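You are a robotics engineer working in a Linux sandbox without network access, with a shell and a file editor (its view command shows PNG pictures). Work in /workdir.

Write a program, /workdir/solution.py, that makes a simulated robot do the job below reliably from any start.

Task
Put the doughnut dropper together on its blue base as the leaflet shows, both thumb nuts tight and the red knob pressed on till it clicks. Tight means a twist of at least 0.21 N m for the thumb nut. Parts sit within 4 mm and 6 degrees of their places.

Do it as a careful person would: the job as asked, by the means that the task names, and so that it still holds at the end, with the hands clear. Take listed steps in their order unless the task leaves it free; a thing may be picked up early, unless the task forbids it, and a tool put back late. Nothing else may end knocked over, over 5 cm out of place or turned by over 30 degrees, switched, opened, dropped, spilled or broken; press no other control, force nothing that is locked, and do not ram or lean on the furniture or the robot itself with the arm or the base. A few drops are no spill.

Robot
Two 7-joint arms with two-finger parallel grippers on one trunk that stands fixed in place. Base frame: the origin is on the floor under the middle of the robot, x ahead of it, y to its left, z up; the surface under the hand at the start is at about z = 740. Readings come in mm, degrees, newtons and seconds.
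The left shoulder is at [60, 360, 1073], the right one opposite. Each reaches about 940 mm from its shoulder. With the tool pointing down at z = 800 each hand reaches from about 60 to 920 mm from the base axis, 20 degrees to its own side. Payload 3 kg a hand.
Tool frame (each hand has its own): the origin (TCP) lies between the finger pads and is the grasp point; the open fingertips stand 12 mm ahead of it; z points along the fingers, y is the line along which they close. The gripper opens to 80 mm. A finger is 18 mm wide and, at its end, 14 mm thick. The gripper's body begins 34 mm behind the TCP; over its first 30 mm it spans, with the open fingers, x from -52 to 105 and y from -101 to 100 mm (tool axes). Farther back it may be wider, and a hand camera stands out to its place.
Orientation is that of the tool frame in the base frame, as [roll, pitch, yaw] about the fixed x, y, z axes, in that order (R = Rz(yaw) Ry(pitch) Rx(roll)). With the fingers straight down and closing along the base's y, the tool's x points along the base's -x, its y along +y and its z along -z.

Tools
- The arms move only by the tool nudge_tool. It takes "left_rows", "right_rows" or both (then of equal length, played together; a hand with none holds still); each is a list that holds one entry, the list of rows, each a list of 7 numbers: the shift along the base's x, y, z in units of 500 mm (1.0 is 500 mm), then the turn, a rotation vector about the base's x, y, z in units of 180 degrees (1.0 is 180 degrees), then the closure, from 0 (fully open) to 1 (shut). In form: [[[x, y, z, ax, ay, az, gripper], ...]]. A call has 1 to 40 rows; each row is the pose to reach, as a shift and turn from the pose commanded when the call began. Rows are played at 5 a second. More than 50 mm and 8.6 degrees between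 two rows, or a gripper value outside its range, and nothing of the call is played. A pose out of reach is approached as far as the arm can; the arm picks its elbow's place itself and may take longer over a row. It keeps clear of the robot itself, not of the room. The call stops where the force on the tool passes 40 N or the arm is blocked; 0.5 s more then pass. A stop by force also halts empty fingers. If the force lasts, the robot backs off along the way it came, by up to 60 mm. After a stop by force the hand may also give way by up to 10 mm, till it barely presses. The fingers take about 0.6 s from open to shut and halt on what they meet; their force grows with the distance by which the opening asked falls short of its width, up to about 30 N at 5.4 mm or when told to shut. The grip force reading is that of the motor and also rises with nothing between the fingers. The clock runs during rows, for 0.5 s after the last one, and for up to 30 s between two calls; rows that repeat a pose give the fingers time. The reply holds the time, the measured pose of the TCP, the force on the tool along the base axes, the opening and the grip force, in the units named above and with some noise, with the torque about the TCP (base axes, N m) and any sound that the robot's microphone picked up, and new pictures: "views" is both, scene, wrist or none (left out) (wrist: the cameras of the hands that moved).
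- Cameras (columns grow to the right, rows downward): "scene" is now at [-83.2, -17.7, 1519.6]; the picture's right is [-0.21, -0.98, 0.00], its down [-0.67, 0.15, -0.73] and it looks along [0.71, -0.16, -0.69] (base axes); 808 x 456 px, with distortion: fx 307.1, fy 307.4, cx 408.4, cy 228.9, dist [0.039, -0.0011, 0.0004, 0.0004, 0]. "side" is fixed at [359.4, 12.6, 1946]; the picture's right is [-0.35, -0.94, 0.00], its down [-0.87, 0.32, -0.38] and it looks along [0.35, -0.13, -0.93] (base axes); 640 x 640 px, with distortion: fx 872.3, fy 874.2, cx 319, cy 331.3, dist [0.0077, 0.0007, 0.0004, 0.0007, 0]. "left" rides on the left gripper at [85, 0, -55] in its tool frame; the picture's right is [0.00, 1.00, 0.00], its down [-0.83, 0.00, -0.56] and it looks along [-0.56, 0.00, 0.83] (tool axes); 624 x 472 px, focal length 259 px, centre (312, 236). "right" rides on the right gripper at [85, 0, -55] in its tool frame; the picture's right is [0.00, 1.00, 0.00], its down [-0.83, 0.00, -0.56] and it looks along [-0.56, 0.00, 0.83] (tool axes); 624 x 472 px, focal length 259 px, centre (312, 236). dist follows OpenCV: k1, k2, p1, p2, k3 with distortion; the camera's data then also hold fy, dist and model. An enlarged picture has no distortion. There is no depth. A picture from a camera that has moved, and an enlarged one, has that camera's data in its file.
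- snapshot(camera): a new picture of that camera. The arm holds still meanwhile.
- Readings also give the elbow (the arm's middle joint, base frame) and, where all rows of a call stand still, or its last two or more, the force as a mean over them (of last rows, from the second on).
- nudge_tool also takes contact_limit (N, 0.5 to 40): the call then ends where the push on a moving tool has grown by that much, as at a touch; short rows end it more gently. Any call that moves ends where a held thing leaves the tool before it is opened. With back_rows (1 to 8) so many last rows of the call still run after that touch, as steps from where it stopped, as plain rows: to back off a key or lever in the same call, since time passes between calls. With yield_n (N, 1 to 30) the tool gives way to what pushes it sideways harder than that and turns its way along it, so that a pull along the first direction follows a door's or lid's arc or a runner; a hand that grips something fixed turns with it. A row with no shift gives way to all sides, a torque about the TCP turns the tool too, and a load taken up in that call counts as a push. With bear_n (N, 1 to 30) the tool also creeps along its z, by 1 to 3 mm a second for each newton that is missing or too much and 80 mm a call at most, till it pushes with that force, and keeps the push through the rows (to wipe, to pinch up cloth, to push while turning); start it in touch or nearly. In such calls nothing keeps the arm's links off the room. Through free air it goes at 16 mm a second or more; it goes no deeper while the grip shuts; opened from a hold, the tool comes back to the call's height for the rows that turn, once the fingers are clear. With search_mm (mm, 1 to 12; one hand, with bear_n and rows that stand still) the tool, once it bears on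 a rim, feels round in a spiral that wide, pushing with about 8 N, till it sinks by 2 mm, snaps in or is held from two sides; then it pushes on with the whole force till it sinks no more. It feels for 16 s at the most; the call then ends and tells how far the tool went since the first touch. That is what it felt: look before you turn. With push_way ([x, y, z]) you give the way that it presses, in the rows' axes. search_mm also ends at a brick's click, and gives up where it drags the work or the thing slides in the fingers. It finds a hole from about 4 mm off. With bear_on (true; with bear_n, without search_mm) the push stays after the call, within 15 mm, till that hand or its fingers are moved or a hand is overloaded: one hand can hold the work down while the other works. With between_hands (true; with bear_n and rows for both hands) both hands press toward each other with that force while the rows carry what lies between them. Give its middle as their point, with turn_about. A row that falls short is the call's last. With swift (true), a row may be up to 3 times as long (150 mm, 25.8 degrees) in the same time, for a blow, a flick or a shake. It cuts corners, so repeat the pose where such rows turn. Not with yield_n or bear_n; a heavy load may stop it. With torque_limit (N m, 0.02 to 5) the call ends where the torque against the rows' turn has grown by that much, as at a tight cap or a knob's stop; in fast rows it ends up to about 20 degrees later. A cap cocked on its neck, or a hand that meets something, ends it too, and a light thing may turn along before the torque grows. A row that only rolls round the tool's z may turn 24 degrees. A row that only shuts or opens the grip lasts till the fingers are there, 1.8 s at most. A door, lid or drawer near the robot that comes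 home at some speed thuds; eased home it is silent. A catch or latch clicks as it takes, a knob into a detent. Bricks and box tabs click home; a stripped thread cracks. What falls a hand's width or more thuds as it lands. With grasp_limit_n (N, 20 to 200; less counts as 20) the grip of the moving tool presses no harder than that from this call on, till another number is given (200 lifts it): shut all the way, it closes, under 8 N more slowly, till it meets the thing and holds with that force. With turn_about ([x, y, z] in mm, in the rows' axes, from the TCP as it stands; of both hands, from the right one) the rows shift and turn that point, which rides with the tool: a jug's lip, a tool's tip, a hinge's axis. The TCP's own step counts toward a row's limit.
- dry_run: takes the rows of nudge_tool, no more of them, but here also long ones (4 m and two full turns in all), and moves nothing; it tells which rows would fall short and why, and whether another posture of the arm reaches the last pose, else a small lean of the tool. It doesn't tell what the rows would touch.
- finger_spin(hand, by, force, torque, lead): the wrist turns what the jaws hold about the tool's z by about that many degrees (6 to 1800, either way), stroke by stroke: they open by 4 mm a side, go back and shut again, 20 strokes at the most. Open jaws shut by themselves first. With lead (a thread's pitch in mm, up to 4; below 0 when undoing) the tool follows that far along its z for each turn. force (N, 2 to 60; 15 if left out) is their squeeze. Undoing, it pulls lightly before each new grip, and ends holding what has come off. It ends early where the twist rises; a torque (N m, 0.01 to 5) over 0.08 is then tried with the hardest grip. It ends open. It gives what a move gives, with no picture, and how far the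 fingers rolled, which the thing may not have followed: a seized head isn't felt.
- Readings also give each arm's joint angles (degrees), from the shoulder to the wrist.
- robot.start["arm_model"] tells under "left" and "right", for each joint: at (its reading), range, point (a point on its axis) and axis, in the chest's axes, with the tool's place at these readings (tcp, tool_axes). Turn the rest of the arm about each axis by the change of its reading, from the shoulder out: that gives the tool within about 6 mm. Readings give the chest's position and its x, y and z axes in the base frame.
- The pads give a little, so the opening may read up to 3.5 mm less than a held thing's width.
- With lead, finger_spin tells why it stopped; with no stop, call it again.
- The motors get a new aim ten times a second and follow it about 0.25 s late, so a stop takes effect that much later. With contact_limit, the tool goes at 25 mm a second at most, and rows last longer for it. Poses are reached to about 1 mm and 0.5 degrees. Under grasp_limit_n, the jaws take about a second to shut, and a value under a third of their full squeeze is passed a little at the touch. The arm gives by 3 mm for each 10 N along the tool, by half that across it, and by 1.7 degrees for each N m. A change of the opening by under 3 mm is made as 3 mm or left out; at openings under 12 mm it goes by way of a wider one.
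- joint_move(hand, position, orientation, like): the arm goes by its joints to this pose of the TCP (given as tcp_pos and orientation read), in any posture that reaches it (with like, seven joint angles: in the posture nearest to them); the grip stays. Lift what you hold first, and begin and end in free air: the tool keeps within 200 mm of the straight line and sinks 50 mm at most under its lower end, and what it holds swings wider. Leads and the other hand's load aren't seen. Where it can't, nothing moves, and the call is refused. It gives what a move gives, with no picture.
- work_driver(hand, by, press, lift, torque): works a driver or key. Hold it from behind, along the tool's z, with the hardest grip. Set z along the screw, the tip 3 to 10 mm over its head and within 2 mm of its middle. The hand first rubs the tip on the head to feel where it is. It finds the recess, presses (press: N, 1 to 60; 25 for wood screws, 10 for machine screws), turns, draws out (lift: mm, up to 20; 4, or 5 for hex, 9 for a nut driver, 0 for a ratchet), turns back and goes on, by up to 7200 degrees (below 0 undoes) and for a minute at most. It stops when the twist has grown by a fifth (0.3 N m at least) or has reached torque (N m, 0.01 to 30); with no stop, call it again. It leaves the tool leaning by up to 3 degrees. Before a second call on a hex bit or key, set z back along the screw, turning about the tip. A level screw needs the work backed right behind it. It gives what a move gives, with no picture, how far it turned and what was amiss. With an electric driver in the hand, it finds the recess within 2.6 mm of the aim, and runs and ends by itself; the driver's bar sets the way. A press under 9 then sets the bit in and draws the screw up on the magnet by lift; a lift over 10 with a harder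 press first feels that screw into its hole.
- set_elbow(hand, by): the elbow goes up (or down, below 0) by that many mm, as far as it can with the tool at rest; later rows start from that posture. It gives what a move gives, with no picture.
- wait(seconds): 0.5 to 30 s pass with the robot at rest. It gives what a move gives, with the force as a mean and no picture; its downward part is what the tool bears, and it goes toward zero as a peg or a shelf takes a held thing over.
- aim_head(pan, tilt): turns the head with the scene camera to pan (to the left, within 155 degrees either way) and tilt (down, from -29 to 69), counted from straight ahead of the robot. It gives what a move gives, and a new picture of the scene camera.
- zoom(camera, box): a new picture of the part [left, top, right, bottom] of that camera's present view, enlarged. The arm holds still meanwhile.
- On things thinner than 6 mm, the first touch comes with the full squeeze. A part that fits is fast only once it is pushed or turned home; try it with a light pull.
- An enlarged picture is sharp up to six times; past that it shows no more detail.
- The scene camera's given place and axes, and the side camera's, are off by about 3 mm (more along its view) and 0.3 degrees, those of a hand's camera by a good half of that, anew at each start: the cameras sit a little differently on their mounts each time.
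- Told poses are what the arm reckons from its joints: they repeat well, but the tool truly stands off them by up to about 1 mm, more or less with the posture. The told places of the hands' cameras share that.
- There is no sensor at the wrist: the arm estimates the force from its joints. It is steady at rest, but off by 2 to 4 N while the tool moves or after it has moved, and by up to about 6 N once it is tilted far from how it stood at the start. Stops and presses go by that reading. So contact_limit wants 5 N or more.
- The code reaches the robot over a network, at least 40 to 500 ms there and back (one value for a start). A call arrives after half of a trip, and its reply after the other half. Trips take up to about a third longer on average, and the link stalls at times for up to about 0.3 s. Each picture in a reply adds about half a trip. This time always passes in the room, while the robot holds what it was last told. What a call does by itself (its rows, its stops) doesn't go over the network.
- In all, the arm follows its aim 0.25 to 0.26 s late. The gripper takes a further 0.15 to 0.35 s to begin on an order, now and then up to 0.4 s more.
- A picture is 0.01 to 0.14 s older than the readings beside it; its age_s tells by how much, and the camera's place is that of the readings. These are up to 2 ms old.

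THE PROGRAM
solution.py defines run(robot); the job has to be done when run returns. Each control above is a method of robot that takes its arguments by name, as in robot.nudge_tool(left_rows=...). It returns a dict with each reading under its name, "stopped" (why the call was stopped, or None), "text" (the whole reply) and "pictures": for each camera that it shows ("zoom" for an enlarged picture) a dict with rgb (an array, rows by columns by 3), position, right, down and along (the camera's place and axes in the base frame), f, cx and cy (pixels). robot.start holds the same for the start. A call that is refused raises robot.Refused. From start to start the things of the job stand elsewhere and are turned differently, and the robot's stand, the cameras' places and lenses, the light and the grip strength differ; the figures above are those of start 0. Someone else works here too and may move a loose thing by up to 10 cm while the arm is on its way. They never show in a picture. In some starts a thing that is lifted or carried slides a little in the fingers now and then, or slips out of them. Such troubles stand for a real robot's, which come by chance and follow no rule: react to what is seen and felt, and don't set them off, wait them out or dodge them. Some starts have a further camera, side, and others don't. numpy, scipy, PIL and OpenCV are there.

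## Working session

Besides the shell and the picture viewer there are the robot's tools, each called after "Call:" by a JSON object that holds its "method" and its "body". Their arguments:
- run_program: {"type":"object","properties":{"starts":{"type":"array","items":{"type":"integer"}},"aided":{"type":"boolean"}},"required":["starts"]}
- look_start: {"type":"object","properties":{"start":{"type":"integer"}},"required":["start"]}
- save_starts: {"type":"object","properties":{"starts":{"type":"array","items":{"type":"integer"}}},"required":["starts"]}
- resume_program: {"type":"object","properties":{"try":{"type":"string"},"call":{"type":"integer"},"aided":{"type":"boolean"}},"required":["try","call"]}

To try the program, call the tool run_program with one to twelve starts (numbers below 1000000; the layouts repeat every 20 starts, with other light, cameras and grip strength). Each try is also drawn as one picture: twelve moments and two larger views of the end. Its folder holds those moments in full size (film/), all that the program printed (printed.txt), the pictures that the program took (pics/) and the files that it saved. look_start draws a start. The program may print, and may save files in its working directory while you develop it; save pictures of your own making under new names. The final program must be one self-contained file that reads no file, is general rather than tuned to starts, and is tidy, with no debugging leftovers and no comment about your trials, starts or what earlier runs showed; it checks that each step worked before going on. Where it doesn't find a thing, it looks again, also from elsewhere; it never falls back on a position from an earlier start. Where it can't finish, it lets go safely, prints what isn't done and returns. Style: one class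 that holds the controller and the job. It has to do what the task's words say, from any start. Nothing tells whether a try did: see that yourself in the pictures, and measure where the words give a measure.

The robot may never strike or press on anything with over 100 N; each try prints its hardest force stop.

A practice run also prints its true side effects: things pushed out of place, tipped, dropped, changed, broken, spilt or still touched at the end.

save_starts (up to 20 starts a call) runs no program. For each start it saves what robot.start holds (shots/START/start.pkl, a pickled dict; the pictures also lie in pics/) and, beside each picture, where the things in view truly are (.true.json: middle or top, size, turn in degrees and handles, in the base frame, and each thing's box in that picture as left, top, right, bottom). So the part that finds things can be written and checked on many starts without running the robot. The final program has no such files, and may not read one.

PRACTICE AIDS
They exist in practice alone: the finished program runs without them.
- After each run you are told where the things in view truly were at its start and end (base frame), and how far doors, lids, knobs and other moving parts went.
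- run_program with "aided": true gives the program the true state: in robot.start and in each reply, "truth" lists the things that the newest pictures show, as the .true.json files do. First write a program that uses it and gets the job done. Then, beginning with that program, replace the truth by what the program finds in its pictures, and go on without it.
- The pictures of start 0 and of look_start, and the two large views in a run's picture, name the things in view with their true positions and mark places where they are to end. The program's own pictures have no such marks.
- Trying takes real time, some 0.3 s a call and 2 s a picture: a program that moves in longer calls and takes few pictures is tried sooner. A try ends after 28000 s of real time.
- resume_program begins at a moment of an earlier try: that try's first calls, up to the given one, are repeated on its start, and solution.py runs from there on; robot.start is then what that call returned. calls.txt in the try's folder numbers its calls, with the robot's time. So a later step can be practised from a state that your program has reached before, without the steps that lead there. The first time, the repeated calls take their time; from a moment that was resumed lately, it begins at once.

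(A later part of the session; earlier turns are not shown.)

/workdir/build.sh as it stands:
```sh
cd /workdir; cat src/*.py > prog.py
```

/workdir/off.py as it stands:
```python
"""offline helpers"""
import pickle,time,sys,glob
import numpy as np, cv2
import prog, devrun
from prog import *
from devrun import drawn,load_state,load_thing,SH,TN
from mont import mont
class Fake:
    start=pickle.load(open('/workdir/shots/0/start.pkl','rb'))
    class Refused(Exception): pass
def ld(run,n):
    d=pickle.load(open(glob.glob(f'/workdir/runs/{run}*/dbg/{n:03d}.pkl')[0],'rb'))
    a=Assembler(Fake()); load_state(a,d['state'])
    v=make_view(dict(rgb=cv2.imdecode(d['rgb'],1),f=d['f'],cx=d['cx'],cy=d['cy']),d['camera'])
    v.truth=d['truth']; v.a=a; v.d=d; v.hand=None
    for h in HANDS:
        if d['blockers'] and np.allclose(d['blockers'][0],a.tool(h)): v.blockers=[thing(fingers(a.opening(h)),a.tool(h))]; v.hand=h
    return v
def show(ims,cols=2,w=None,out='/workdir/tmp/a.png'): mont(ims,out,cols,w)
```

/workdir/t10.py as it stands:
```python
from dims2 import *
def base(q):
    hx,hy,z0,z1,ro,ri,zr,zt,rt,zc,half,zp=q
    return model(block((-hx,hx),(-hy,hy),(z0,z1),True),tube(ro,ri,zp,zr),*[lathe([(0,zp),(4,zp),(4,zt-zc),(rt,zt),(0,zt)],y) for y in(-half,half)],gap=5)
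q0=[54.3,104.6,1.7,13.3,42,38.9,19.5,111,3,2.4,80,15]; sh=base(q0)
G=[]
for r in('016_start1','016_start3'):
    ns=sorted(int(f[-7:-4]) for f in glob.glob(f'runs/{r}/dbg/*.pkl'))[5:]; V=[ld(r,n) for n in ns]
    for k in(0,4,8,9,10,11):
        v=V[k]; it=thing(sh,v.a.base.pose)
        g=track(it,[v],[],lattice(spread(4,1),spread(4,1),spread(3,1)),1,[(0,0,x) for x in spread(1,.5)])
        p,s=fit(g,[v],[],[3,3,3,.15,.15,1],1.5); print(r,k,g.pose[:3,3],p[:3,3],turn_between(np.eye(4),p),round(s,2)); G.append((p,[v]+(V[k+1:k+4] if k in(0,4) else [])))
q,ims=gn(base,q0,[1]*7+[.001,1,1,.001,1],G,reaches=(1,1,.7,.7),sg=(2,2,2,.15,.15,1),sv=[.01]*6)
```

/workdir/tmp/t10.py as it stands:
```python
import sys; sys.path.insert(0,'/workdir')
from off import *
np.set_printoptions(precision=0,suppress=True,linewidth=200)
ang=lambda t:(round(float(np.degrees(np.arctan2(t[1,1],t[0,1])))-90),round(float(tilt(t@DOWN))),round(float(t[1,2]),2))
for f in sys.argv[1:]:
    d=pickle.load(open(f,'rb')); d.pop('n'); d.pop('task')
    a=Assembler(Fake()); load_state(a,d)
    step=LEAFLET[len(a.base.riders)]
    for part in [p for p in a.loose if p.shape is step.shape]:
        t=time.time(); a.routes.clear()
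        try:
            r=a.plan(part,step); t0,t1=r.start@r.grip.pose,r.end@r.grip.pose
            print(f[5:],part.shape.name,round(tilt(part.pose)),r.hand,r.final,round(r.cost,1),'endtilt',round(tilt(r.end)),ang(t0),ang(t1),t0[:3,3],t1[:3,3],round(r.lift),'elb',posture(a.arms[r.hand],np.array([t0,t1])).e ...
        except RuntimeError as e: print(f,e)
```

```bash
cd /workdir; cat src/a_geometry.py src/c_vision.py; cat dev_solution.py late_solution.py inject_solution.py dig.sh
```

```text
"""Puts the doughnut dropper together on its blue base, as the leaflet shows.

Every part has a small solid model. Its outline is matched against the pictures, first by a search
and then by a fit, on the board as well as between the fingers. Grips and paths are chosen against
a height map of what has been seen. Lengths are in mm, angles in degrees, poses are 4 x 4 matrices.
"""
import re
from contextlib import suppress
from functools import cache, partial
from types import SimpleNamespace as Record

import cv2
import numpy as np
from scipy.spatial.transform import Rotation


# ---------------------------------------------------------------------------------------- poses

def shift(x=0.0, y=0.0, z=0.0):
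    pose = np.eye(4)
    pose[:3, 3] = x, y, z
    return pose


def turn(x=0.0, y=0.0, z=0.0):
    """The turn by a rotation vector."""
    pose = np.eye(4)
    pose[:3, :3] = Rotation.from_rotvec([x, y, z], degrees=True).as_matrix()
    return pose


def turned(pose, vector, pivot):
    """The pose after a turn by a rotation vector about a point."""
    return shift(*pivot) @ turn(*vector) @ shift(*-np.asarray(pivot)) @ pose


def raised(poses, heights):
    return poses + np.multiply.outer(heights, shift(z=1) - np.eye(4))


def turn_between(start, end):
    return Rotation.from_matrix(end[:3, :3] @ start[:3, :3].T).as_rotvec(degrees=True)


def carry(pose, points):
    """Points of a frame in the frame's parent; pose may also be a stack of poses."""
    points = np.asarray(points, float)
    if points.ndim == 1:
        return pose[..., :3, :3] @ points + pose[..., :3, 3]
    return points @ np.swapaxes(pose[..., :3, :3], -1, -2) + pose[..., None, :3, 3]


def length(vector):
    return np.linalg.norm(vector, axis=-1)


def tilt(pose):
    return np.degrees(np.arccos(np.clip(pose[..., 2, 2], -1, 1)))


def spaced(start, end, gap):
    """Evenly spread points between two ends."""
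    start, end = np.asarray(start, float), np.asarray(end, float)
    count = max(1, int(round(length(end - start) / gap)))
    return start + (end - start) * (np.arange(count)[:, None] + 0.5) / count


def lattice(*axes):
    return np.stack(np.meshgrid(*axes, indexing="ij"), -1).reshape(-1, len(axes))


def spread(span, step):
    """Steps from -span to span that include zero."""
    count = int(span / step + 1e-6)
    return np.arange(-count, count + 1) * float(step)


def box_around(points, margin):
    return lattice(*zip(points.min(0) - margin, points.max(0) + margin))


def without(items, *unwanted):
    return [item for item in items if not any(item is other for other in unwanted)]


def some(points, count):
    return points[np.random.default_rng(0).permutation(len(points))[:count]]


# --------------------------------------------------------------------------------------- solids
# A solid has depth(points), positive inside it; edges(eye, gap), the points and directions of the
# lines that it may show to an eye; and skin(gap), points all over its surface.

def lathe(profile, y=0.0):
    """A turned solid. The profile lists its (radius, height) corners anticlockwise."""
    corners = np.array(profile, float)
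    sides = np.roll(corners, -1, 0) - corners
    normals = sides[:, ::-1] * [1, -1] / length(sides)[:, None]
    axis = np.array([0, y, 0.0])
    cell, low = 0.2, np.array([0, corners[:, 1].min() - 3])
    columns, rows = ((corners.max(0) + 3 - low) / cell).astype(int)
    mask = np.zeros((rows, columns), np.uint8)
    cv2.fillPoly(mask, [np.round((corners - low) / cell).astype(np.int32)], 1)
    table = cell * (cv2.distanceTransform(mask, cv2.DIST_L2, 3) - cv2.distanceTransform(1 - mask, cv2.DIST_L2, 3))

    def ring(radius, height, angles):
        return axis + np.stack(np.broadcast_arrays(radius * np.cos(angles), radius * np.sin(angles), height), -1)

    def around(radius, gap):
        return np.linspace(0, 2 * np.pi, max(12, int(2 * np.pi * radius / gap)), endpoint=False)

    def depth(points):
        column = np.hypot(points[..., 0], points[..., 1] - y) / cell + 0.5
        row = (points[..., 2] - low[1]) / cell + 0.5
        return table[np.clip(row, 0, rows - 1).astype(int), np.minimum(column, columns - 1).astype(int)]

    def edges(eye, gap):
        eye = eye - axis
        distance, bearing = np.hypot(*eye[:2]) + 1e-6, np.arctan2(eye[1], eye[0])
        lines = []
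        for corner, side, normal, before in zip(corners, sides, normals, np.roll(normals, 1, 0)):
            if corner[0] > 0:
                angles = around(corner[0], gap)
                sight = np.c_[distance * np.cos(angles - bearing), np.full(len(angles), eye[2])] - corner
                facing = (sight @ normal > 0).astype(int) + (sight @ before > 0)
                angles = angles[(facing == 1) | ((facing == 2) & (normal @ before < 0.87))]
                lines.append((ring(*corner, angles), ring(1, 0, angles + np.pi / 2) - axis))
            if normal[0] > 0.1:
                cosine = (normal @ corner - normal[1] * eye[2]) / (normal[0] * distance)
                if abs(cosine) < 1:
                    along = spaced(corner, corner + side, gap)
                    for angle in bearing + np.arccos(cosine) * np.array([-1, 1]):
                        way = (ring(*side, angle) - axis) / length(side)
                        lines.append((ring(*along.T, angle), np.tile(way, (len(along), 1))))
        return lines

    def skin(gap):
        places = np.vstack([corners] + [spaced(c, c + s, gap) for c, s in zip(corners, sides)])
        return np.vstack([ring(r, z, around(r, gap)) for r, z in places if r > 0])

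    return Record(depth=depth, edges=edges, skin=skin)


def block(xs, ys, zs, rounded=False):
    """A box between these limits. Rounded edges show only against the background."""
    low, high = np.sort(np.array([xs, ys, zs], float)).T
    middle, half = (low + high) / 2, (high - low) / 2

    def depth(points):
        return (half - abs(points - middle)).min(-1)

    def edges(eye, gap):
        lines = [np.zeros((2, 0, 3))]
        for way in np.eye(3):
            for signs in lattice([-1, 1], [-1, 1]):
                signs = np.insert(signs, way.argmax(), 0)
                if 0 < (signs * (eye - middle) > half).sum() < 3 - rounded:
                    points = spaced(middle + half * (signs - way), middle + half * (signs + way), gap)
                    lines.append((points, np.tile(way, (len(points), 1))))
        return lines

    def skin(gap):
        points = lattice(*[np.linspace(a, b, int(np.ceil((b - a) / gap)) + 1) for a, b in zip(low, high)])
        return points[depth(points) < 1e-6]

    return Record(depth=depth, edges=edges, skin=skin)


def tube(outer, inner, low, high):
    return lathe([(inner, low), (outer, low), (outer, high), (inner, high)])


def wires(ends):
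    """Bare straight edges, each given by its two ends."""
    def edges(_eye, gap):
        lines = [(spaced(a, b, gap), np.subtract(b, a) / length(np.subtract(b, a))) for a, b in ends]
        return [(points, np.tile(way, (len(points), 1))) for points, way in lines]

    return Record(depth=lambda points: np.full(points.shape[:-1], -9.0), edges=edges,
                  skin=lambda gap: np.vstack([spaced(a, b, gap) for a, b in ends]))


def model(*solids, gap=1.5, **traits):
    """Solids joined into one shape, with its middle and the radius of the ball that holds it."""
    skin = np.vstack([solid.skin(gap) for solid in solids])
    middle = (skin.min(0) + skin.max(0)) / 2
    return Record(solids=solids, skin=skin, dots=some(skin, 600), middle=middle, radius=length(skin - middle).max(),
                  **traits)


def thing(shape, pose, riders=()):
    """A shape at a pose. Its riders are things whose poses count from its own."""
    return Record(shape=shape, pose=pose, riders=list(riders))


def moved(item, pose):
    return thing(item.shape, pose, item.riders)


def pieces(items):
    """The things and their riders, each at its pose in the room."""
    return [piece for item in items
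            for piece in [item] + [thing(rider.shape, item.pose @ rider.pose) for rider in item.riders]]


def middle_of(item):
    return carry(item.pose, item.shape.middle)


# --------------------------------------------------------------------------------------- vision
# A view is a picture with its camera's pose (x right, y down, z along the view) and the things
# that moved with the camera and block a part of it: the fingers and what they hold.

def camera_pose(picture):
    pose = shift(*picture["position"])
    pose[:3, :3] = np.transpose([picture["right"], picture["down"], picture["along"]])
    return pose


def make_view(picture, camera, blockers=()):
    rgb = picture["rgb"].astype(np.float32)
    tone = cv2.GaussianBlur(np.sqrt(255 * rgb), (0, 0), 0.8)
    dx, dy = (cv2.Sobel(tone, cv2.CV_32F, *order) / 8 for order in ((1, 0), (0, 1)))
    tensor = [(a * b).sum(2) for a, b in ((dx, dx), (dx, dy), (dy, dy))]
    grain = max(0.6, float(np.sqrt(np.median(tensor[0] + tensor[2]))))
    return Record(rgb=rgb, tone=tone, tensor=tensor, grain=grain, maps={}, unexplained=np.ones_like(tensor[0]),
                  camera=camera, blockers=list(blockers), f=picture["f"],
                  centre=np.array([picture["cx"], picture["cy"]]), size=np.array(rgb.shape[1::-1]))


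def in_camera(view, points):
    return (points - view.camera[:3, 3]) @ view.camera[:3, :3]


def project(view, points):
    local = in_camera(view, points)
    return view.f * local[..., :2] / np.maximum(local[..., 2:], 1) + view.centre


def pixel_size(view, point):
    return max(in_camera(view, point)[2], 30) / view.f


def sample(image, pixels):
    return cv2.remap(image, (pixels - 0.5).astype(np.float32), None, cv2.INTER_LINEAR, borderMode=cv2.BORDER_REPLICATE)


def in_picture(view, points, margin=-4):
    pixels = project(view, points)
    return ((pixels > -margin) & (pixels < view.size + margin)).all(-1)


def hidden(points, eye, items):
    """Which of the points the things hide from the eye."""
    result = np.zeros(len(points), bool)
    ranges = length(eye - points)
    rays = (eye - points) / ranges[:, None]
    for item in pieces(items):
        offset = middle_of(item) - points
        nearest = (offset * rays).sum(1)
        chord = np.sqrt(np.maximum(item.shape.radius ** 2 - length(offset) ** 2 + nearest ** 2, 0))
        start, end = np.maximum(nearest - chord, 0.8), np.minimum(nearest + chord, ranges)
        index = np.flatnonzero((end > start) & ~result)
        if len(index):
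            steps = np.linspace(start[index], end[index], int(np.clip(item.shape.radius, 10, 90)), axis=1)
            inverse = np.linalg.inv(item.pose)
            starts, ways = carry(inverse, points[index]), rays[index] @ inverse[:3, :3].T
            probes = starts[:, None] + steps[..., None] * ways[:, None]
            for solid in item.shape.solids:
                result[index] |= (solid.depth(probes) > 0.3).any(1)
    return result


def outline(item, view, others=(), count=400, margin=-4):
    """Points in the room on those edges of the thing that the view should show, and the edges' directions."""
    eye = view.camera[:3, 3]
    gap = 2 * pixel_size(view, middle_of(item))
    points, ways = [], []
    for piece in pieces([item]):
        for solid in piece.shape.solids:
            line, way = (np.vstack(column) for column in zip(*solid.edges(carry(np.linalg.inv(piece.pose), eye), gap)))
            keep = in_picture(view, carry(piece.pose, line), margin)
            for other in piece.shape.solids:
                if other is not solid:
                    keep &= other.depth(line) < -0.4
            points.append(carry(piece.pose, line[keep]))
            ways.append(way[keep] @ piece.pose[:3, :3].T)
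    stride = 1 + sum(map(len, points)) // count
    points, ways = np.vstack(points)[::stride], np.vstack(ways)[::stride]
    keep = ~hidden(points, eye, [item, *others])
    return points[keep], ways[keep]


def image_normals(view, points, ways):
    tangents = project(view, points + 0.1 * ways) - project(view, points)
    return tangents[:, ::-1] * [-1, 1] / (length(tangents)[:, None] + 1e-9)


def edge_maps(view, slack):
    """For eight directions, one map under the other: is there a sharp edge within slack pixels?"""
    slack = int(np.clip(round(slack), 0, 12))
    if slack not in view.maps:
        xx, xy, yy = view.tensor
        strength = [np.sqrt(np.maximum(xx * np.cos(a) ** 2 + xy * np.sin(2 * a) + yy * np.sin(a) ** 2, 0))
                    for a in np.arange(8, dtype=np.float32) * np.float32(np.pi / 8)]
        disc = cv2.getStructuringElement(cv2.MORPH_ELLIPSE, (2 * slack + 1,) * 2)
        maps = []
        for k in range(8):
            edge = np.maximum(strength[k] - 1.5 * strength[k - 4] - view.grain, 0) / (strength[k] + 3 * view.grain)
            edge = cv2.GaussianBlur(cv2.dilate(edge * view.unexplained, disc), (0, 0), 0.3 + slack / 3)
            maps.append(edge - 0.6 * cv2.blur(edge, (8 * slack + 15,) * 2))
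        view.maps[slack] = np.vstack(maps).astype(np.float32)
    return view.maps[slack]


def colour_map(view, colour):
    """How well each pixel has the colour, from 0 to 1."""
    if colour not in view.maps:
        red, green, blue = np.moveaxis(np.log(cv2.GaussianBlur(view.rgb, (0, 0), 1.2) + 6), 2, 0)
        likeness = {"blue": (blue - red) / 0.2,
                    "red": (red - green - 0.55) / 0.25,
                    "gold": np.minimum(green - blue - 0.55, 0.75 - red + green) / 0.2,
                    "black": (np.median(red) - red - 0.6) / 0.4,
                    "wood": (red - blue - 0.4) / 0.15,
                    "pale": np.minimum(0.62 - red + blue, 0.2 + red - blue) / 0.2}[colour]
        view.maps[colour] = np.clip(likeness, 0, 1).astype(np.float32)
    return view.maps[colour]


def look_up(image, view, points, shifts, layers=0):
    """The image's values at the points after each of the shifts, and which of them lie in the picture."""
    local, steps = np.float32(in_camera(view, points).T), np.float32(shifts @ view.camera[:3, :3]).T
    x, y, z = (step[:, None] + place for step, place in zip(steps, local))
    scale = np.float32(view.f) / np.maximum(z, 1)
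    (left, top), (width, height) = np.float32(view.centre - 0.5), view.size.tolist()
    x, y = x * scale + left, y * scale + top
    inside = (x > 1) & (x < width - 2) & (y > 1) & (y < height - 2)
    return cv2.remap(image, x, y + np.float32(layers * height), cv2.INTER_LINEAR) * inside, inside.sum(1)


def colour_share(item, view, shifts):
    """How much of the thing has its own colour after each of the shifts."""
    values, counts = look_up(colour_map(view, item.shape.colour), view, carry(item.pose, item.shape.dots[:40]), shifts)
    return values.sum(1) / np.maximum(counts, 20)


def match(item, view, shifts, step, others=()):
    """How well the thing's outline lies on edges after each of the shifts, which are step apart."""
    pixel = pixel_size(view, middle_of(item))
    points, ways = outline(item, view, others, count=180, margin=abs(shifts).max() / pixel)
    if len(points) < 10:
        return np.zeros(len(shifts))
    normals = image_normals(view, points, ways)
    directions = np.round(np.arctan2(normals[:, 1], normals[:, 0]) * 8 / np.pi) % 8
    values, counts = look_up(edge_maps(view, 0.5 * step / pixel), view, points, shifts, directions)
    return values.sum(1) / np.maximum(counts, 0.6 * counts.max() + 1)


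def edge_offsets(view, pixels, normals, reach):
    """How far along its normal the edge near each pixel lies, and how clear it is, from 0 to 1."""
    steps = spread(reach + 1.5, 0.5)
    line = pixels[:, None] + normals[:, None] * steps[:, None]
    sideways = normals[:, None, ::-1] * [-1.5, 1.5]
    profile = sum(sample(view.tone, line + k * sideways) for k in (-1, 0, 1)) / 3
    slope = length(profile[:, 2:] - profile[:, :-2])
    before, here, after = slope[:, :-2], slope[:, 1:-1], slope[:, 2:]
    clarity = np.clip((here / view.grain - 1.5) / 3, 0, 1) * (here >= before) * (here >= after)
    clarity = clarity * sample(view.unexplained, line[:, 2:-2])
    steps = steps[2:-2]
    best = np.arange(len(pixels)), np.argmax(clarity * np.sqrt(here) * np.exp(-1.5 * (steps / reach) ** 2), 1)
    bend = np.minimum(before[best] - 2 * here[best] + after[best], -1e-6)
    return steps[best[1]] + np.clip(0.25 * (before[best] - after[best]) / bend, -0.5, 0.5), clarity[best]


def fit(item, views, others, freedom, reach=1.5, axes=np.eye(3), pivot=None):
    """Moves the thing's outline onto the edges of the views, which lie up to reach mm from it.

    freedom tells how far it may plausibly shift along the axes and turn about them at the pivot.
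    Returns the pose and its support: the share of the visible outline that lies on an edge then."""
    pivot = middle_of(item) if pivot is None else pivot
    change, pose = np.zeros(6), item.pose
    for share in (1, 0.6, 0.35, 0.2, 0):
        seen, hits = [], []
        for view in views:
            points, ways = outline(moved(item, pose), view, [*others, *view.blockers])
            if len(points) >= 12:
                pixels, normals = project(view, points), image_normals(view, points, ways)
                pixel = pixel_size(view, points.mean(0))
                near = max(1.0, 0.5 / pixel)
                span = max(2 * near, share * reach / pixel)
                offsets, clarity = edge_offsets(view, pixels, normals, span)
                targets = pixels + normals * offsets[:, None]
                seen.append((view, carry(np.linalg.inv(pose), points), targets, normals, clarity, span / 3))
                hits.extend(clarity * (abs(offsets) < near))
        if not seen:
            return item.pose, 0.0
        for _ in range(4 if share else 0):
            matrix = np.diag(1 / np.maximum(freedom, 1e-3) ** 2)
            pull = -matrix @ change
            for view, own_points, targets, normals, clarity, scale in seen:
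                points = carry(pose, own_points)
                local = in_camera(view, points)
                misses = ((targets - project(view, points)) * normals).sum(1)
                slopes = np.c_[normals, -(normals * local[:, :2]).sum(1) / local[:, 2]] * view.f / local[:, 2:]
                slopes = slopes @ view.camera[:3, :3].T
                rows = np.c_[slopes @ axes, np.radians(np.cross(points - pivot, slopes)) @ axes]
                weights = clarity / (scale ** 2 + misses ** 2) / 10
                matrix = matrix + rows.T @ (rows * weights[:, None])
                pull = pull + rows.T @ (weights * misses)
            change = change + np.linalg.solve(matrix, pull)
            pose = shift(*axes @ change[:3]) @ turned(item.pose, axes @ change[3:], pivot)
    in_the_open = sum(len(outline(moved(item, pose), view, view.blockers)[0]) for view in views)
    return pose, float(sum(hits) / max(len(hits), in_the_open / 2))


def best_fit(item, poses, views, others, freedom, **options):
    """The best of the fits that begin at each of the poses."""
    fits = [fit(moved(item, pose), views, others, freedom, **options) for pose in poses]
    return max(fits, key=lambda result: result[1], default=(item.pose, 0.0))


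def ranked(scored):
    return [entry for _, entry in sorted(scored, key=lambda pair: -pair[0])]


def track(item, views, others, shifts, step, turns=((0, 0, 0),), pivot=None):
    """Poses near that of a thing, the likeliest first: each of the turns with its best shift."""
    pivot, turns = middle_of(item) if pivot is None else pivot, np.array(turns, float)
    shift_costs, turn_costs = (0.03 * length(changes) / (length(changes).max() + 1) for changes in (shifts, turns))
    found = []
    for vector, cost in zip(turns, turn_costs):
        trial = moved(item, turned(item.pose, vector, pivot))
        scores = np.mean([match(trial, view, shifts, step, [*others, *view.blockers]) for view in views], 0)
        scores -= shift_costs
        found.append((scores.max() - cost, shift(*shifts[scores.argmax()]) @ trial.pose))
    return ranked(found)


def explain(view, items, others):
    """The view without the edges that these things account for."""
    unexplained = view.unexplained.copy()
    for item in items:
        rest = without(others, item)
        pose, support = fit(item, [view], rest, [1.5] * 3 + [0.3] * 3, reach=3)
        points = outline(moved(item, pose) if support > 0.3 else item, view, [*rest, *view.blockers], count=4000)[0]
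        width = int(2.5 + 0.6 / pixel_size(view, middle_of(item)))
        for pixel in project(view, points).astype(int).tolist():
            cv2.circle(unexplained, pixel, width, 0, -1)
    return Record(**{**vars(view), "maps": {}, "unexplained": unexplained})


def resting_poses(shape, tilts, gap=8):
    """The ways in which a part rests on a level surface at these tilts, with its middle over the origin.

    From one heading to the next, its ends move by about gap mm."""
    poses = []
    for angle in tilts:
        lying = turn(y=angle) @ shift(*-shape.middle)
        lying = shift(z=-carry(lying, shape.skin)[:, 2].min()) @ lying
        arc = 360 if angle % 180 and not shape.reversible else 180
        count = 1 if shape.is_round and not angle % 180 else int(np.radians(arc) * max(shape.radius, 30) / gap) + 1
        poses += [turn(z=heading) @ lying for heading in (np.arange(count) - count // 2) * arc / count]
    return poses


def search(item, view, places, step, poses):
    """The likeliest poses of a thing that rests in one of the given ways at one of the places."""
    if not len(places):
        return []
    found = []
    tile = 0.2 * length(places.mean(0) - view.camera[:3, 3])
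    tiles = np.unique(np.floor(places[:, :2] / tile), axis=0, return_inverse=True)[1].ravel()
    for index in range(tiles.max() + 1):
        centre = places[tiles == index].mean(0)
        shifts = places[tiles == index] - centre
        for pose in poses:
            trial = moved(item, shift(*centre) @ pose)
            colours = colour_share(trial, view, shifts)
            likely = np.flatnonzero(colours > 0.15)
            if len(likely):
                scores = match(trial, view, shifts[likely], step) + 0.15 * np.minimum(colours[likely], 0.7)
                found.append((scores.max(), shift(*shifts[likely[scores.argmax()]]) @ trial.pose))
    return ranked(found)
import sys; sys.path.insert(0,'/workdir')
import devrun
def run(robot): devrun.run(robot)
import sys; sys.path.insert(0,'/workdir')
import numpy as np, devrun
SETS=[(0,1,3),(2,4,6),(1,5,7),(3,4,5),(0,2,6),(1,2,3),(4,5,6),(6,7,8),(2,3,7),(1,4,8),(3,6,7),(0,5,8)]
def run(robot):
    n=devrun.start_number(); rng=np.random.default_rng(n)
    steps=SETS[n%12]
    drops=[dict(step=int(k),near=int(rng.uniform(6,65))) for k in steps]
    devrun.run(robot,drops=drops,omit=['tighten'],upto=[2,3,4,5,6,8,10,11,12,13][steps[-1]],cap=2900)
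import sys; sys.path.insert(0,'/workdir')
import numpy as np, devrun
TOTAL=[480,400,330,440,400,270,380,520,600,620]
def run(robot):
    n=devrun.start_number(); rng=np.random.default_rng(n)
    steps=sorted(rng.choice(10,4,replace=False))
    drops=[dict(step=int(k),at=int(rng.uniform(25,TOTAL[k]+30))) for k in steps]
    for d in drops:
        if rng.uniform()<0.2 and d['at']<TOTAL[d['step']]-120: d.update(tilt=int(rng.choice([-30,-20,20,30])),up=30)
    devrun.run(robot,drops=drops,omit=['tighten'],upto=[2,3,4,5,6,8,10,11,12,13][steps[-1]])
# usage: dig.sh RUN  -> digest
for d in /workdir/runs/$1*/; do echo "== $(basename $d)"; grep -E "INJECT|TRUTH moved|TROUBLE|STAGE|make_way|shove|-> inspect|END|CRASH" $d/out.txt | sed -E 's/ +/ /g; s/\[ /[/g; s/yaw\/lean.*//; s/ yaw -?[0-9.]+//; s/\.0([],])/\1/g; s/TRUTH moved/T/; s/INJECT drop/INJ/' | awk '{k=$0; sub(/^\[[0-9]+\] /,"",k); if(k!=p) print; p=k}' | cut -c1-110; done
```

```bash
cd /workdir; time python -c "import prog" ; python tmp/t10.py runs/049_start145/dbg/state223.st runs/049_start152/dbg/state499.st; grep -l "w 28 \|w 11.2" runs/049*/out.txt; grep -n "w 11.2" runs/049*/out.txt | head; cp inject_solution.py solution.py
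```

```text
049_start145/dbg/state223.st spacer tube 90 right True 12.9 endtilt 0 (-194, 50, -0.18) (75, 40, 0.62) [723.  19. 769.] [776. -44. 839.] 0 elb [-137. -305.] 1 s
049_start152/dbg/state499.st batter hopper 180 right False 21.3 endtilt 63 (29, 50, 0.37) (-270, 67, -0.92) [ 927. -120.  840.] [556. -82. 773.] 10 elb [-297.    6.] 22 s
runs/049_start144/out.txt
runs/049_start146/out.txt
runs/049_start147/out.txt
runs/049_start148/out.txt
runs/049_start150/out.txt
runs/049_start151/out.txt
runs/049_start152/out.txt
runs/049_start153/out.txt
runs/049_start154/out.txt
runs/049_start155/out.txt
runs/049_start144/out.txt:524:[309]      -> right final cost 4.56 w 11.2 lift 0 yaw/lean (-119, -38) (-268, -10) [ 714.  -115.9  802.3] [ 732.1 -127.7  850.1]
runs/049_start144/out.txt:539:[322]      -> right final cost 4.56 w 11.2 lift 0 yaw/lean (-119, -38) (-268, -10) [ 714.  -115.7  802.7] [ 732.1 -127.7  850.1]
runs/049_start147/out.txt:230:[140]      -> right final cost 6.34 w 11.2 lift 0 yaw/lean (-80, -43) (-270, -10) [ 729.1 -122.3  802.8] [ 746.1 -130.1  850.5]
runs/049_start147/out.txt:247:[155]      -> right final cost 6.34 w 11.2 lift 0 yaw/lean (-80, -43) (-270, -10) [ 729.5 -122.1  803.1] [ 746.1 -130.1  850.5]
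runs/049_start152/out.txt:325:[195]      -> right final cost 6.41 w 11.2 lift 0 yaw/lean (-74, -45) (89, -10) [ 719.9 -114.5  804.2] [ 735.8 -125.5  850.4]
runs/049_start152/out.txt:341:[209]      -> right final cost 6.4 w 11.2 lift 0 yaw/lean (-74, -45) (89, -10) [ 719.7 -114.7  803.8] [ 735.8 -125.5  850.4]
runs/049_start154/out.txt:296:[192]      -> right final cost 3.18 w 11.2 lift 0 yaw/lean (85, 14) (90, 10) [ 643.5 -117.5  766.2] [ 777.2 -120.6  851.8]
real	0m6.630s
user	0m6.249s
sys	0m0.111s
```

Call:
{"method": "run_program", "body": {"starts": [160,161,162,163,164,165,166,167], "aided": true}}

```text
start 160: the program ran to its end; ended at 1032 s after 391 calls; force stops 0; side effects: none; picture: runs/050_start160/film.png
truly, at the start (base frame, mm): dropper base middle [746.0, -129.0, 807.0], turned -89.0 degrees; drip pan middle [693.0, 160.0, 764.0], turned -89.0 degrees; bridge plate middle [691.0, -385.0, 770.0], turned -89.0 degrees; forming sleeve middle [783.0, -299.0, 774.0], turned -89.0 degrees; batter hopper middle [818.0, 126.0, 795.0], turned -89.0 degrees; dropper plunger middle [810.0, -454.0, 839.0], turned 1.0 degrees; spacer tube middle [734.0, 25.0, 787.0], turned -89.0 degrees; spacer tube middle [794.0, 26.0, 787.0], turned -89.0 degrees; plunger knob middle [784.0, -379.0, 766.0], turned -179.0 degrees; thumb nut middle [669.0, 70.0, 760.0], turned -179.0 degrees; thumb nut middle [670.0, 10.0, 760.0], turned -179.0 degrees; doughnut dropper board middle [806.0, -129.0, 762.0], turned -89.0 degrees
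truly, at the end (base frame, mm): dropper base middle [747.0, -129.0, 807.0], turned -89.0 degrees; drip pan middle [747.0, -130.0, 779.0], turned -44.0 degrees; bridge plate middle [747.0, -129.0, 841.0], turned 91.0 degrees; forming sleeve middle [785.0, -299.0, 774.0], turned -89.0 degrees; batter hopper middle [819.0, 127.0, 795.0], turned -89.0 degrees; dropper plunger middle [812.0, -454.0, 839.0], turned 1.0 degrees; spacer tube middle [748.0, -210.0, 802.0], turned -104.0 degrees; spacer tube middle [746.0, -49.0, 802.0], turned -150.0 degrees; plunger knob middle [786.0, -379.0, 766.0], turned -179.0 degrees; thumb nut middle [746.0, -49.0, 860.0], turned 177.0 degrees; thumb nut middle [748.0, -209.0, 860.0], turned -138.0 degrees; doughnut dropper board middle [807.0, -129.0, 762.0], turned -89.0 degrees; leaflet middle [1105.0, -125.0, 873.0], turned -83.0 degrees
truly, parts that move: pedal bin lid turns from 0 (shut) to 94 (open) degrees: -0 at the start, -0 to -0 on the way, -0 at the end
Trouble in the task to fit the drip pan: it slipped out of the fingers.
Trouble in the task to fit the bridge plate: it slipped out of the fingers.
Trouble in the task to fit the thumb nut: it slipped out of the fingers.
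Trouble in the task to fit the thumb nut: it slipped out of the fingers.
The dropper is put together.

start 161: the program ran to its end; ended at 1200 s after 479 calls; force stops 0; side effects: none; picture: runs/050_start161/film.png
truly, at the start (base frame, mm): dropper base middle [762.0, -128.0, 807.0], turned -89.0 degrees; drip pan middle [709.0, 162.0, 764.0], turned -89.0 degrees; bridge plate middle [706.0, -383.0, 770.0], turned -89.0 degrees; forming sleeve middle [798.0, -297.0, 774.0], turned -89.0 degrees; batter hopper middle [834.0, 128.0, 795.0], turned -89.0 degrees; dropper plunger middle [825.0, -452.0, 839.0], turned 1.0 degrees; spacer tube middle [750.0, 27.0, 787.0], turned -89.0 degrees; spacer tube middle [810.0, 28.0, 787.0], turned -89.0 degrees; plunger knob middle [799.0, -377.0, 766.0], turned -179.0 degrees; thumb nut middle [685.0, 72.0, 760.0], turned -179.0 degrees; thumb nut middle [685.0, 12.0, 760.0], turned -179.0 degrees
truly, at the end (base frame, mm): dropper base middle [761.0, -128.0, 807.0], turned -89.0 degrees; drip pan middle [761.0, -128.0, 779.0], turned -118.0 degrees; bridge plate middle [761.0, -128.0, 841.0], turned -90.0 degrees; forming sleeve middle [761.0, -127.0, 834.0], turned 90.0 degrees; batter hopper middle [762.0, -127.0, 887.0], turned -20.0 degrees; dropper plunger middle [825.0, -452.0, 839.0], turned 1.0 degrees; spacer tube middle [762.0, -208.0, 802.0], turned -119.0 degrees; spacer tube middle [761.0, -48.0, 802.0], turned -149.0 degrees; plunger knob middle [799.0, -377.0, 766.0], turned -179.0 degrees; thumb nut middle [760.0, -48.0, 860.0], turned 150.0 degrees; thumb nut middle [762.0, -208.0, 860.0], turned -149.0 degrees; doughnut dropper board middle [822.0, -127.0, 762.0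], turned -89.0 degrees; leaflet middle [1114.0, -169.0, 873.0], turned -92.0 degrees
Trouble in the task to fit the bridge plate: it slipped out of the fingers.
Trouble in the task to fit the thumb nut: it slipped out of the fingers.
Trouble in the task to fit the forming sleeve: it slipped out of the fingers.
Trouble in the task to fit the batter hopper: it slipped out of the fingers.
The dropper is put together.

start 162: the program ran to its end; ended at 1415 s after 553 calls; force stops 0; side effects: none; picture: runs/050_start162/film.png
truly, at the start (base frame, mm): dropper base middle [745.0, -222.0, 807.0], turned -92.0 degrees; drip pan middle [708.0, 70.0, 764.0], turned -92.0 degrees; bridge plate middle [677.0, -474.0, 770.0], turned -92.0 degrees; forming sleeve middle [773.0, -393.0, 774.0], turned -92.0 degrees; batter hopper middle [831.0, 30.0, 795.0], turned -92.0 degrees; dropper plunger middle [792.0, -549.0, 839.0], turned -2.0 degrees; spacer tube middle [742.0, -66.0, 787.0], turned -92.0 degrees; spacer tube middle [802.0, -69.0, 787.0], turned -92.0 degrees; plunger knob middle [770.0, -473.0, 766.0], turned 178.0 degrees; thumb nut middle [679.0, -19.0, 760.0], turned 178.0 degrees; thumb nut middle [676.0, -79.0, 760.0], turned 178.0 degrees
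truly, at the end (base frame, mm): dropper base middle [745.0, -222.0, 807.0], turned -92.0 degrees; drip pan middle [745.0, -222.0, 779.0], turned -96.0 degrees; bridge plate middle [746.0, -222.0, 841.0], turned 88.0 degrees; forming sleeve middle [747.0, -221.0, 834.0], turned 29.0 degrees; batter hopper middle [746.0, -222.0, 887.0], turned 164.0 degrees; dropper plunger middle [747.0, -221.0, 898.0], turned 87.0 degrees; spacer tube middle [742.0, -302.0, 802.0], turned -110.0 degrees; spacer tube middle [749.0, -141.0, 802.0], turned -116.0 degrees; plunger knob middle [770.0, -473.0, 766.0], turned 175.0 degrees; thumb nut middle [749.0, -142.0, 860.0], turned 160.0 degrees; thumb nut middle [742.0, -301.0, 860.0], turned -162.0 degrees; doughnut dropper board middle [805.0, -224.0, 762.0], turned -92.0 degrees; leaflet middle [1098.0, -249.0, 873.0], turned -90.0 degrees
truly, parts that move: pedal bin lid turns from 0 (shut) to 94 (open) degrees: -0 at the start, -0 to -0 on the way, -0 at the end
Trouble in the task to fit the drip pan: it slipped out of the fingers.
Trouble in the task to fit the spacer tube: it slipped out of the fingers.
Trouble in the task to fit the bridge plate: it slipped out of the fingers.
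Trouble in the task to fit the forming sleeve: it slipped out of the fingers.
Trouble in the task to fit the plunger: it slipped out of the fingers.
Trouble in the task to fit the plunger: it slipped out of the fingers.
The dropper is put together.

start 163: the program ran to its end; ended at 1696 s after 676 calls; force stops 0; side effects: none; picture: runs/050_start163/film.png
truly, at the start (base frame, mm): dropper base middle [772.0, -133.0, 807.0], turned -89.0 degrees; drip pan middle [717.0, 157.0, 764.0], turned -89.0 degrees; bridge plate middle [719.0, -389.0, 770.0], turned -89.0 degrees; forming sleeve middle [810.0, -302.0, 774.0], turned -89.0 degrees; batter hopper middle [843.0, 124.0, 795.0], turned -89.0 degrees; dropper plunger middle [838.0, -456.0, 839.0], turned 1.0 degrees; spacer tube middle [760.0, 22.0, 787.0], turned -89.0 degrees; spacer tube middle [820.0, 23.0, 787.0], turned -89.0 degrees; plunger knob middle [812.0, -382.0, 766.0], turned -179.0 degrees; thumb nut middle [694.0, 66.0, 760.0], turned -179.0 degrees; thumb nut middle [695.0, 6.0, 760.0], turned -179.0 degrees
truly, at the end (base frame, mm): dropper base middle [772.0, -132.0, 807.0], turned -89.0 degrees; drip pan middle [772.0, -133.0, 779.0], turned -52.0 degrees; bridge plate middle [771.0, -133.0, 841.0], turned 91.0 degrees; forming sleeve middle [772.0, -133.0, 834.0], turned 59.0 degrees; batter hopper middle [772.0, -133.0, 887.0], turned -58.0 degrees; dropper plunger middle [773.0, -132.0, 898.0], turned 91.0 degrees; spacer tube middle [773.0, -212.0, 802.0], turned -118.0 degrees; spacer tube middle [770.0, -53.0, 802.0], turned -58.0 degrees; plunger knob middle [774.0, -132.0, 990.0], turned 178.0 degrees; thumb nut middle [771.0, -52.0, 860.0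], turned -178.0 degrees; thumb nut middle [774.0, -212.0, 860.0], turned -148.0 degrees; doughnut dropper board middle [832.0, -131.0, 762.0], turned -89.0 degrees; leaflet middle [1110.0, -128.0, 873.0], turned -90.0 degrees
truly, parts that move: pedal bin lid turns from 0 (shut) to 94 (open) degrees: -0 at the start, -0 to -0 on the way, -0 at the end
Trouble in the task to fit the drip pan: it isn't where it was.
Trouble in the task to fit the drip pan: it slipped out of the fingers.
Trouble in the task to fit the bridge plate: it slipped out of the fingers.
Trouble in the task to fit the forming sleeve: it slipped out of the fingers.
Trouble in the task to fit the knob: it slipped out of the fingers.
The dropper is put together.

start 164: the program ran to its end; ended at 1457 s after 607 calls; force stops 0; side effects: none; picture: runs/050_start164/film.png
truly, at the start (base frame, mm): dropper base middle [762.0, -126.0, 807.0], turned -88.0 degrees; drip pan middle [704.0, 163.0, 764.0], turned -88.0 degrees; bridge plate middle [711.0, -382.0, 770.0], turned -88.0 degrees; forming sleeve middle [801.0, -295.0, 774.0], turned -88.0 degrees; batter hopper middle [830.0, 131.0, 795.0], turned -88.0 degrees; dropper plunger middle [831.0, -449.0, 839.0], turned 2.0 degrees; spacer tube middle [747.0, 29.0, 787.0], turned -88.0 degrees; spacer tube middle [807.0, 31.0, 787.0], turned -88.0 degrees; plunger knob middle [803.0, -375.0, 766.0], turned -178.0 degrees; thumb nut middle [681.0, 72.0, 760.0], turned -178.0 degrees; thumb nut middle [683.0, 12.0, 760.0], turned -178.0 degrees; doughnut dropper board middle [822.0, -124.0, 762.0], turned -88.0 degrees
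truly, at the end (base frame, mm): dropper base middle [761.0, -126.0, 807.0], turned -88.0 degrees; drip pan middle [762.0, -126.0, 779.0], turned 177.0 degrees; bridge plate middle [762.0, -125.0, 841.0], turned -88.0 degrees; forming sleeve middle [762.0, -126.0, 834.0], turned -41.0 degrees; batter hopper middle [761.0, -126.0, 887.0], turned -55.0 degrees; dropper plunger middle [762.0, -127.0, 898.0], turned 91.0 degrees; spacer tube middle [764.0, -206.0, 802.0], turned 39.0 degrees; spacer tube middle [759.0, -45.0, 802.0], turned -147.0 degrees; plunger knob middle [763.0, -127.0, 990.0], turned -7.0 degrees; thumb nut middle [759.0, -46.0, 860.0], turned -177.0 degrees; thumb nut middle [764.0, -206.0, 860.0], turned -147.0 degrees; doughnut dropper board middle [822.0, -124.0, 762.0], turned -88.0 degrees; leaflet middle [1112.0, -177.0, 873.0], turned -91.0 degrees
truly, parts that move: pedal bin lid turns from 0 (shut) to 94 (open) degrees: -0 at the start, -0 to -0 on the way, -0 at the end
Trouble in the task to fit the drip pan: it slipped out of the fingers.
Trouble in the task to fit the spacer tube: it slipped out of the fingers.
Trouble in the task to fit the bridge plate: it slipped out of the fingers.
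Trouble in the task to fit the knob: it slipped out of the fingers.
Trouble in the task to fit the knob: it isn't where it was.
The dropper is put together.

start 165: the program ran to its end; ended at 1193 s after 503 calls; force stops 0; side effects: none; picture: runs/050_start165/film.png
truly, at the start (base frame, mm): dropper base middle [776.0, -119.0, 807.0], turned -90.0 degrees; drip pan middle [728.0, 171.0, 764.0], turned -90.0 degrees; bridge plate middle [717.0, -374.0, 770.0], turned -90.0 degrees; forming sleeve middle [811.0, -289.0, 774.0], turned -90.0 degrees; batter hopper middle [852.0, 135.0, 795.0], turned -90.0 degrees; dropper plunger middle [835.0, -445.0, 839.0], turned 0.0 degrees; spacer tube middle [767.0, 36.0, 787.0], turned -90.0 degrees; spacer tube middle [827.0, 35.0, 787.0], turned -90.0 degrees; plunger knob middle [810.0, -369.0, 766.0], turned 180.0 degrees; thumb nut middle [702.0, 81.0, 760.0], turned 180.0 degrees; thumb nut middle [702.0, 21.0, 760.0], turned 180.0 degrees
truly, at the end (base frame, mm): dropper base middle [776.0, -119.0, 807.0], turned -90.0 degrees; drip pan middle [777.0, -119.0, 779.0], turned -137.0 degrees; bridge plate middle [777.0, -119.0, 841.0], turned -90.0 degrees; forming sleeve middle [777.0, -119.0, 834.0], turned -46.0 degrees; batter hopper middle [777.0, -119.0, 887.0], turned 64.0 degrees; dropper plunger middle [835.0, -445.0, 839.0], turned 0.0 degrees; spacer tube middle [776.0, -199.0, 802.0], turned -121.0 degrees; spacer tube middle [777.0, -39.0, 802.0], turned -159.0 degrees; plunger knob middle [810.0, -369.0, 766.0], turned 180.0 degrees; thumb nut middle [776.0, -39.0, 860.0], turned 134.0 degrees; thumb nut middle [776.0, -199.0, 860.0], turned -115.0 degrees;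 doughnut dropper board middle [836.0, -120.0, 762.0], turned -90.0 degrees; leaflet middle [1110.0, -128.0, 873.0], turned -90.0 degrees
truly, parts that move: pedal bin lid turns from 0 (shut) to 94 (open) degrees: -0 at the start, -0 to -0 on the way, -0 at the end
Trouble in the task to fit the bridge plate: it slipped out of the fingers.
Trouble in the task to fit the thumb nut: it slipped out of the fingers.
Trouble in the task to fit the thumb nut: it slipped out of the fingers.
Trouble in the task to fit the batter hopper: it slipped out of the fingers.
The dropper is put together.

start 166: the program ran to its end; ended at 888 s after 355 calls; force stops 0; side effects: none; picture: runs/050_start166/film.png
truly, at the start (base frame, mm): dropper base middle [757.0, -121.0, 807.0], turned -90.0 degrees; drip pan middle [704.0, 169.0, 764.0], turned -90.0 degrees; bridge plate middle [701.0, -376.0, 770.0], turned -90.0 degrees; forming sleeve middle [793.0, -290.0, 774.0], turned -90.0 degrees; batter hopper middle [830.0, 135.0, 795.0], turned -90.0 degrees; dropper plunger middle [819.0, -445.0, 839.0], turned 0.0 degrees; spacer tube middle [745.0, 34.0, 787.0], turned -90.0 degrees; spacer tube middle [805.0, 35.0, 787.0], turned -90.0 degrees; plunger knob middle [794.0, -370.0, 766.0], turned -180.0 degrees; thumb nut middle [680.0, 79.0, 760.0], turned -180.0 degrees; thumb nut middle [681.0, 19.0, 760.0], turned -180.0 degrees
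truly, at the end (base frame, mm): dropper base middle [756.0, -121.0, 807.0], turned -90.0 degrees; drip pan middle [756.0, -121.0, 779.0], turned -119.0 degrees; bridge plate middle [757.0, -120.0, 841.0], turned -90.0 degrees; forming sleeve middle [757.0, -120.0, 834.0], turned -124.0 degrees; batter hopper middle [830.0, 135.0, 795.0], turned -90.0 degrees; dropper plunger middle [819.0, -445.0, 839.0], turned 0.0 degrees; spacer tube middle [757.0, -201.0, 802.0], turned -122.0 degrees; spacer tube middle [756.0, -40.0, 802.0], turned -150.0 degrees; plunger knob middle [794.0, -370.0, 766.0], turned -180.0 degrees; thumb nut middle [756.0, -41.0, 860.0], turned -135.0 degrees; thumb nut middle [757.0, -201.0, 860.0], turned 121.0 degrees; doughnut dropper board middle [817.0, -120.0, 762.0], turned -90.0 degrees; leaflet middle [1093.0, -172.0, 873.0], turned -90.0 degrees
Trouble in the task to fit the drip pan: it slipped out of the fingers.
Trouble in the task to fit the spacer tube: it slipped out of the fingers.
Trouble in the task to fit the thumb nut: it slipped out of the fingers.
Trouble in the task to fit the forming sleeve: it slipped out of the fingers.
The dropper is put together.

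start 167: the program ran to its end; ended at 1368 s after 537 calls; force stops 0; side effects: none; picture: runs/050_start167/film.png
truly, at the start (base frame, mm): dropper base middle [775.0, -129.0, 807.0], turned -90.0 degrees; drip pan middle [723.0, 161.0, 764.0], turned -90.0 degrees; bridge plate middle [718.0, -384.0, 770.0], turned -90.0 degrees; forming sleeve middle [811.0, -298.0, 774.0], turned -90.0 degrees; batter hopper middle [848.0, 127.0, 795.0], turned -90.0 degrees; dropper plunger middle [837.0, -453.0, 839.0], turned 0.0 degrees; spacer tube middle [764.0, 26.0, 787.0], turned -90.0 degrees; spacer tube middle [824.0, 27.0, 787.0], turned -90.0 degrees; plunger knob middle [811.0, -378.0, 766.0], turned -180.0 degrees; thumb nut middle [698.0, 71.0, 760.0], turned -180.0 degrees; thumb nut middle [699.0, 11.0, 760.0], turned -180.0 degrees
truly, at the end (base frame, mm): dropper base middle [774.0, -129.0, 807.0], turned -89.0 degrees; drip pan middle [775.0, -128.0, 779.0], turned 10.0 degrees; bridge plate middle [775.0, -128.0, 841.0], turned -90.0 degrees; forming sleeve middle [776.0, -128.0, 834.0], turned -77.0 degrees; batter hopper middle [776.0, -128.0, 887.0], turned -75.0 degrees; dropper plunger middle [777.0, -129.0, 898.0], turned 90.0 degrees; spacer tube middle [775.0, -209.0, 802.0], turned -135.0 degrees; spacer tube middle [774.0, -48.0, 802.0], turned -54.0 degrees; plunger knob middle [811.0, -378.0, 766.0], turned -180.0 degrees; thumb nut middle [774.0, -49.0, 860.0], turned -135.0 degrees; thumb nut middle [775.0, -209.0, 860.0], turned -149.0 degrees; doughnut dropper board middle [835.0, -128.0, 762.0], turned -90.0 degrees; leaflet middle [1110.0, -128.0, 873.0], turned -90.0 degrees
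Trouble in the task to fit the drip pan: it slipped out of the fingers.
Trouble in the task to fit the thumb nut: it slipped out of the fingers.
Trouble in the task to fit the forming sleeve: it slipped out of the fingers.
Trouble in the task to fit the plunger: it slipped out of the fingers.
The dropper is put together.
```

```bash
cd /workdir; for d in runs/050_*; do python - $d <<'EOF'
import sys,re
t=open(sys.argv[1]+'/out.txt').read()
e=[(int(m[2]),int(m[1])) for m in re.finditer(r' r .*elb \[\s*(-?\d+)\s+(-?\d+)\s+(-?\d+)\]',t)]
F=[max(abs(float(x)) for x in m[1].split(',')) for m in re.finditer(r' F \[([^\]]*)\]',t)]
print(sys.argv[1],'min elbow y',min(e),'max F',max(F),'set_elbow',t.count('set_elbow'),re.findall(r'END.*|CRASH',t), t.count('STAGE'))
EOF
done; bash build.sh; cp prog.py solution.py; cp prog.py tmp/solution_v51.py; cp -r src tmp/src_v51; awk 'length>120' solution.py; python -m pyflakes solution.py 2>&1 | head
```

```text
runs/050_start160 min elbow y (-359, 109) max F 5.3 set_elbow 0 ['END real 1563'] 3
runs/050_start161 min elbow y (-360, -3) max F 5.2 set_elbow 0 ['END real 1756'] 0
runs/050_start162 min elbow y (-395, 344) max F 4.1 set_elbow 0 ['END real 2225'] 6
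runs/050_start163 min elbow y (-407, 327) max F 4.4 set_elbow 0 ['END real 2856'] 12
runs/050_start164 min elbow y (-390, 350) max F 6.1 set_elbow 0 ['END real 2329'] 7
runs/050_start165 min elbow y (-358, -39) max F 6.5 set_elbow 0 ['END real 1782'] 3
runs/050_start166 min elbow y (-366, 305) max F 4.7 set_elbow 0 ['END real 1240'] 0
runs/050_start167 min elbow y (-364, -40) max F 6.2 set_elbow 0 ['END real 2042'] 3
python3.13: No module named pyflakes
```

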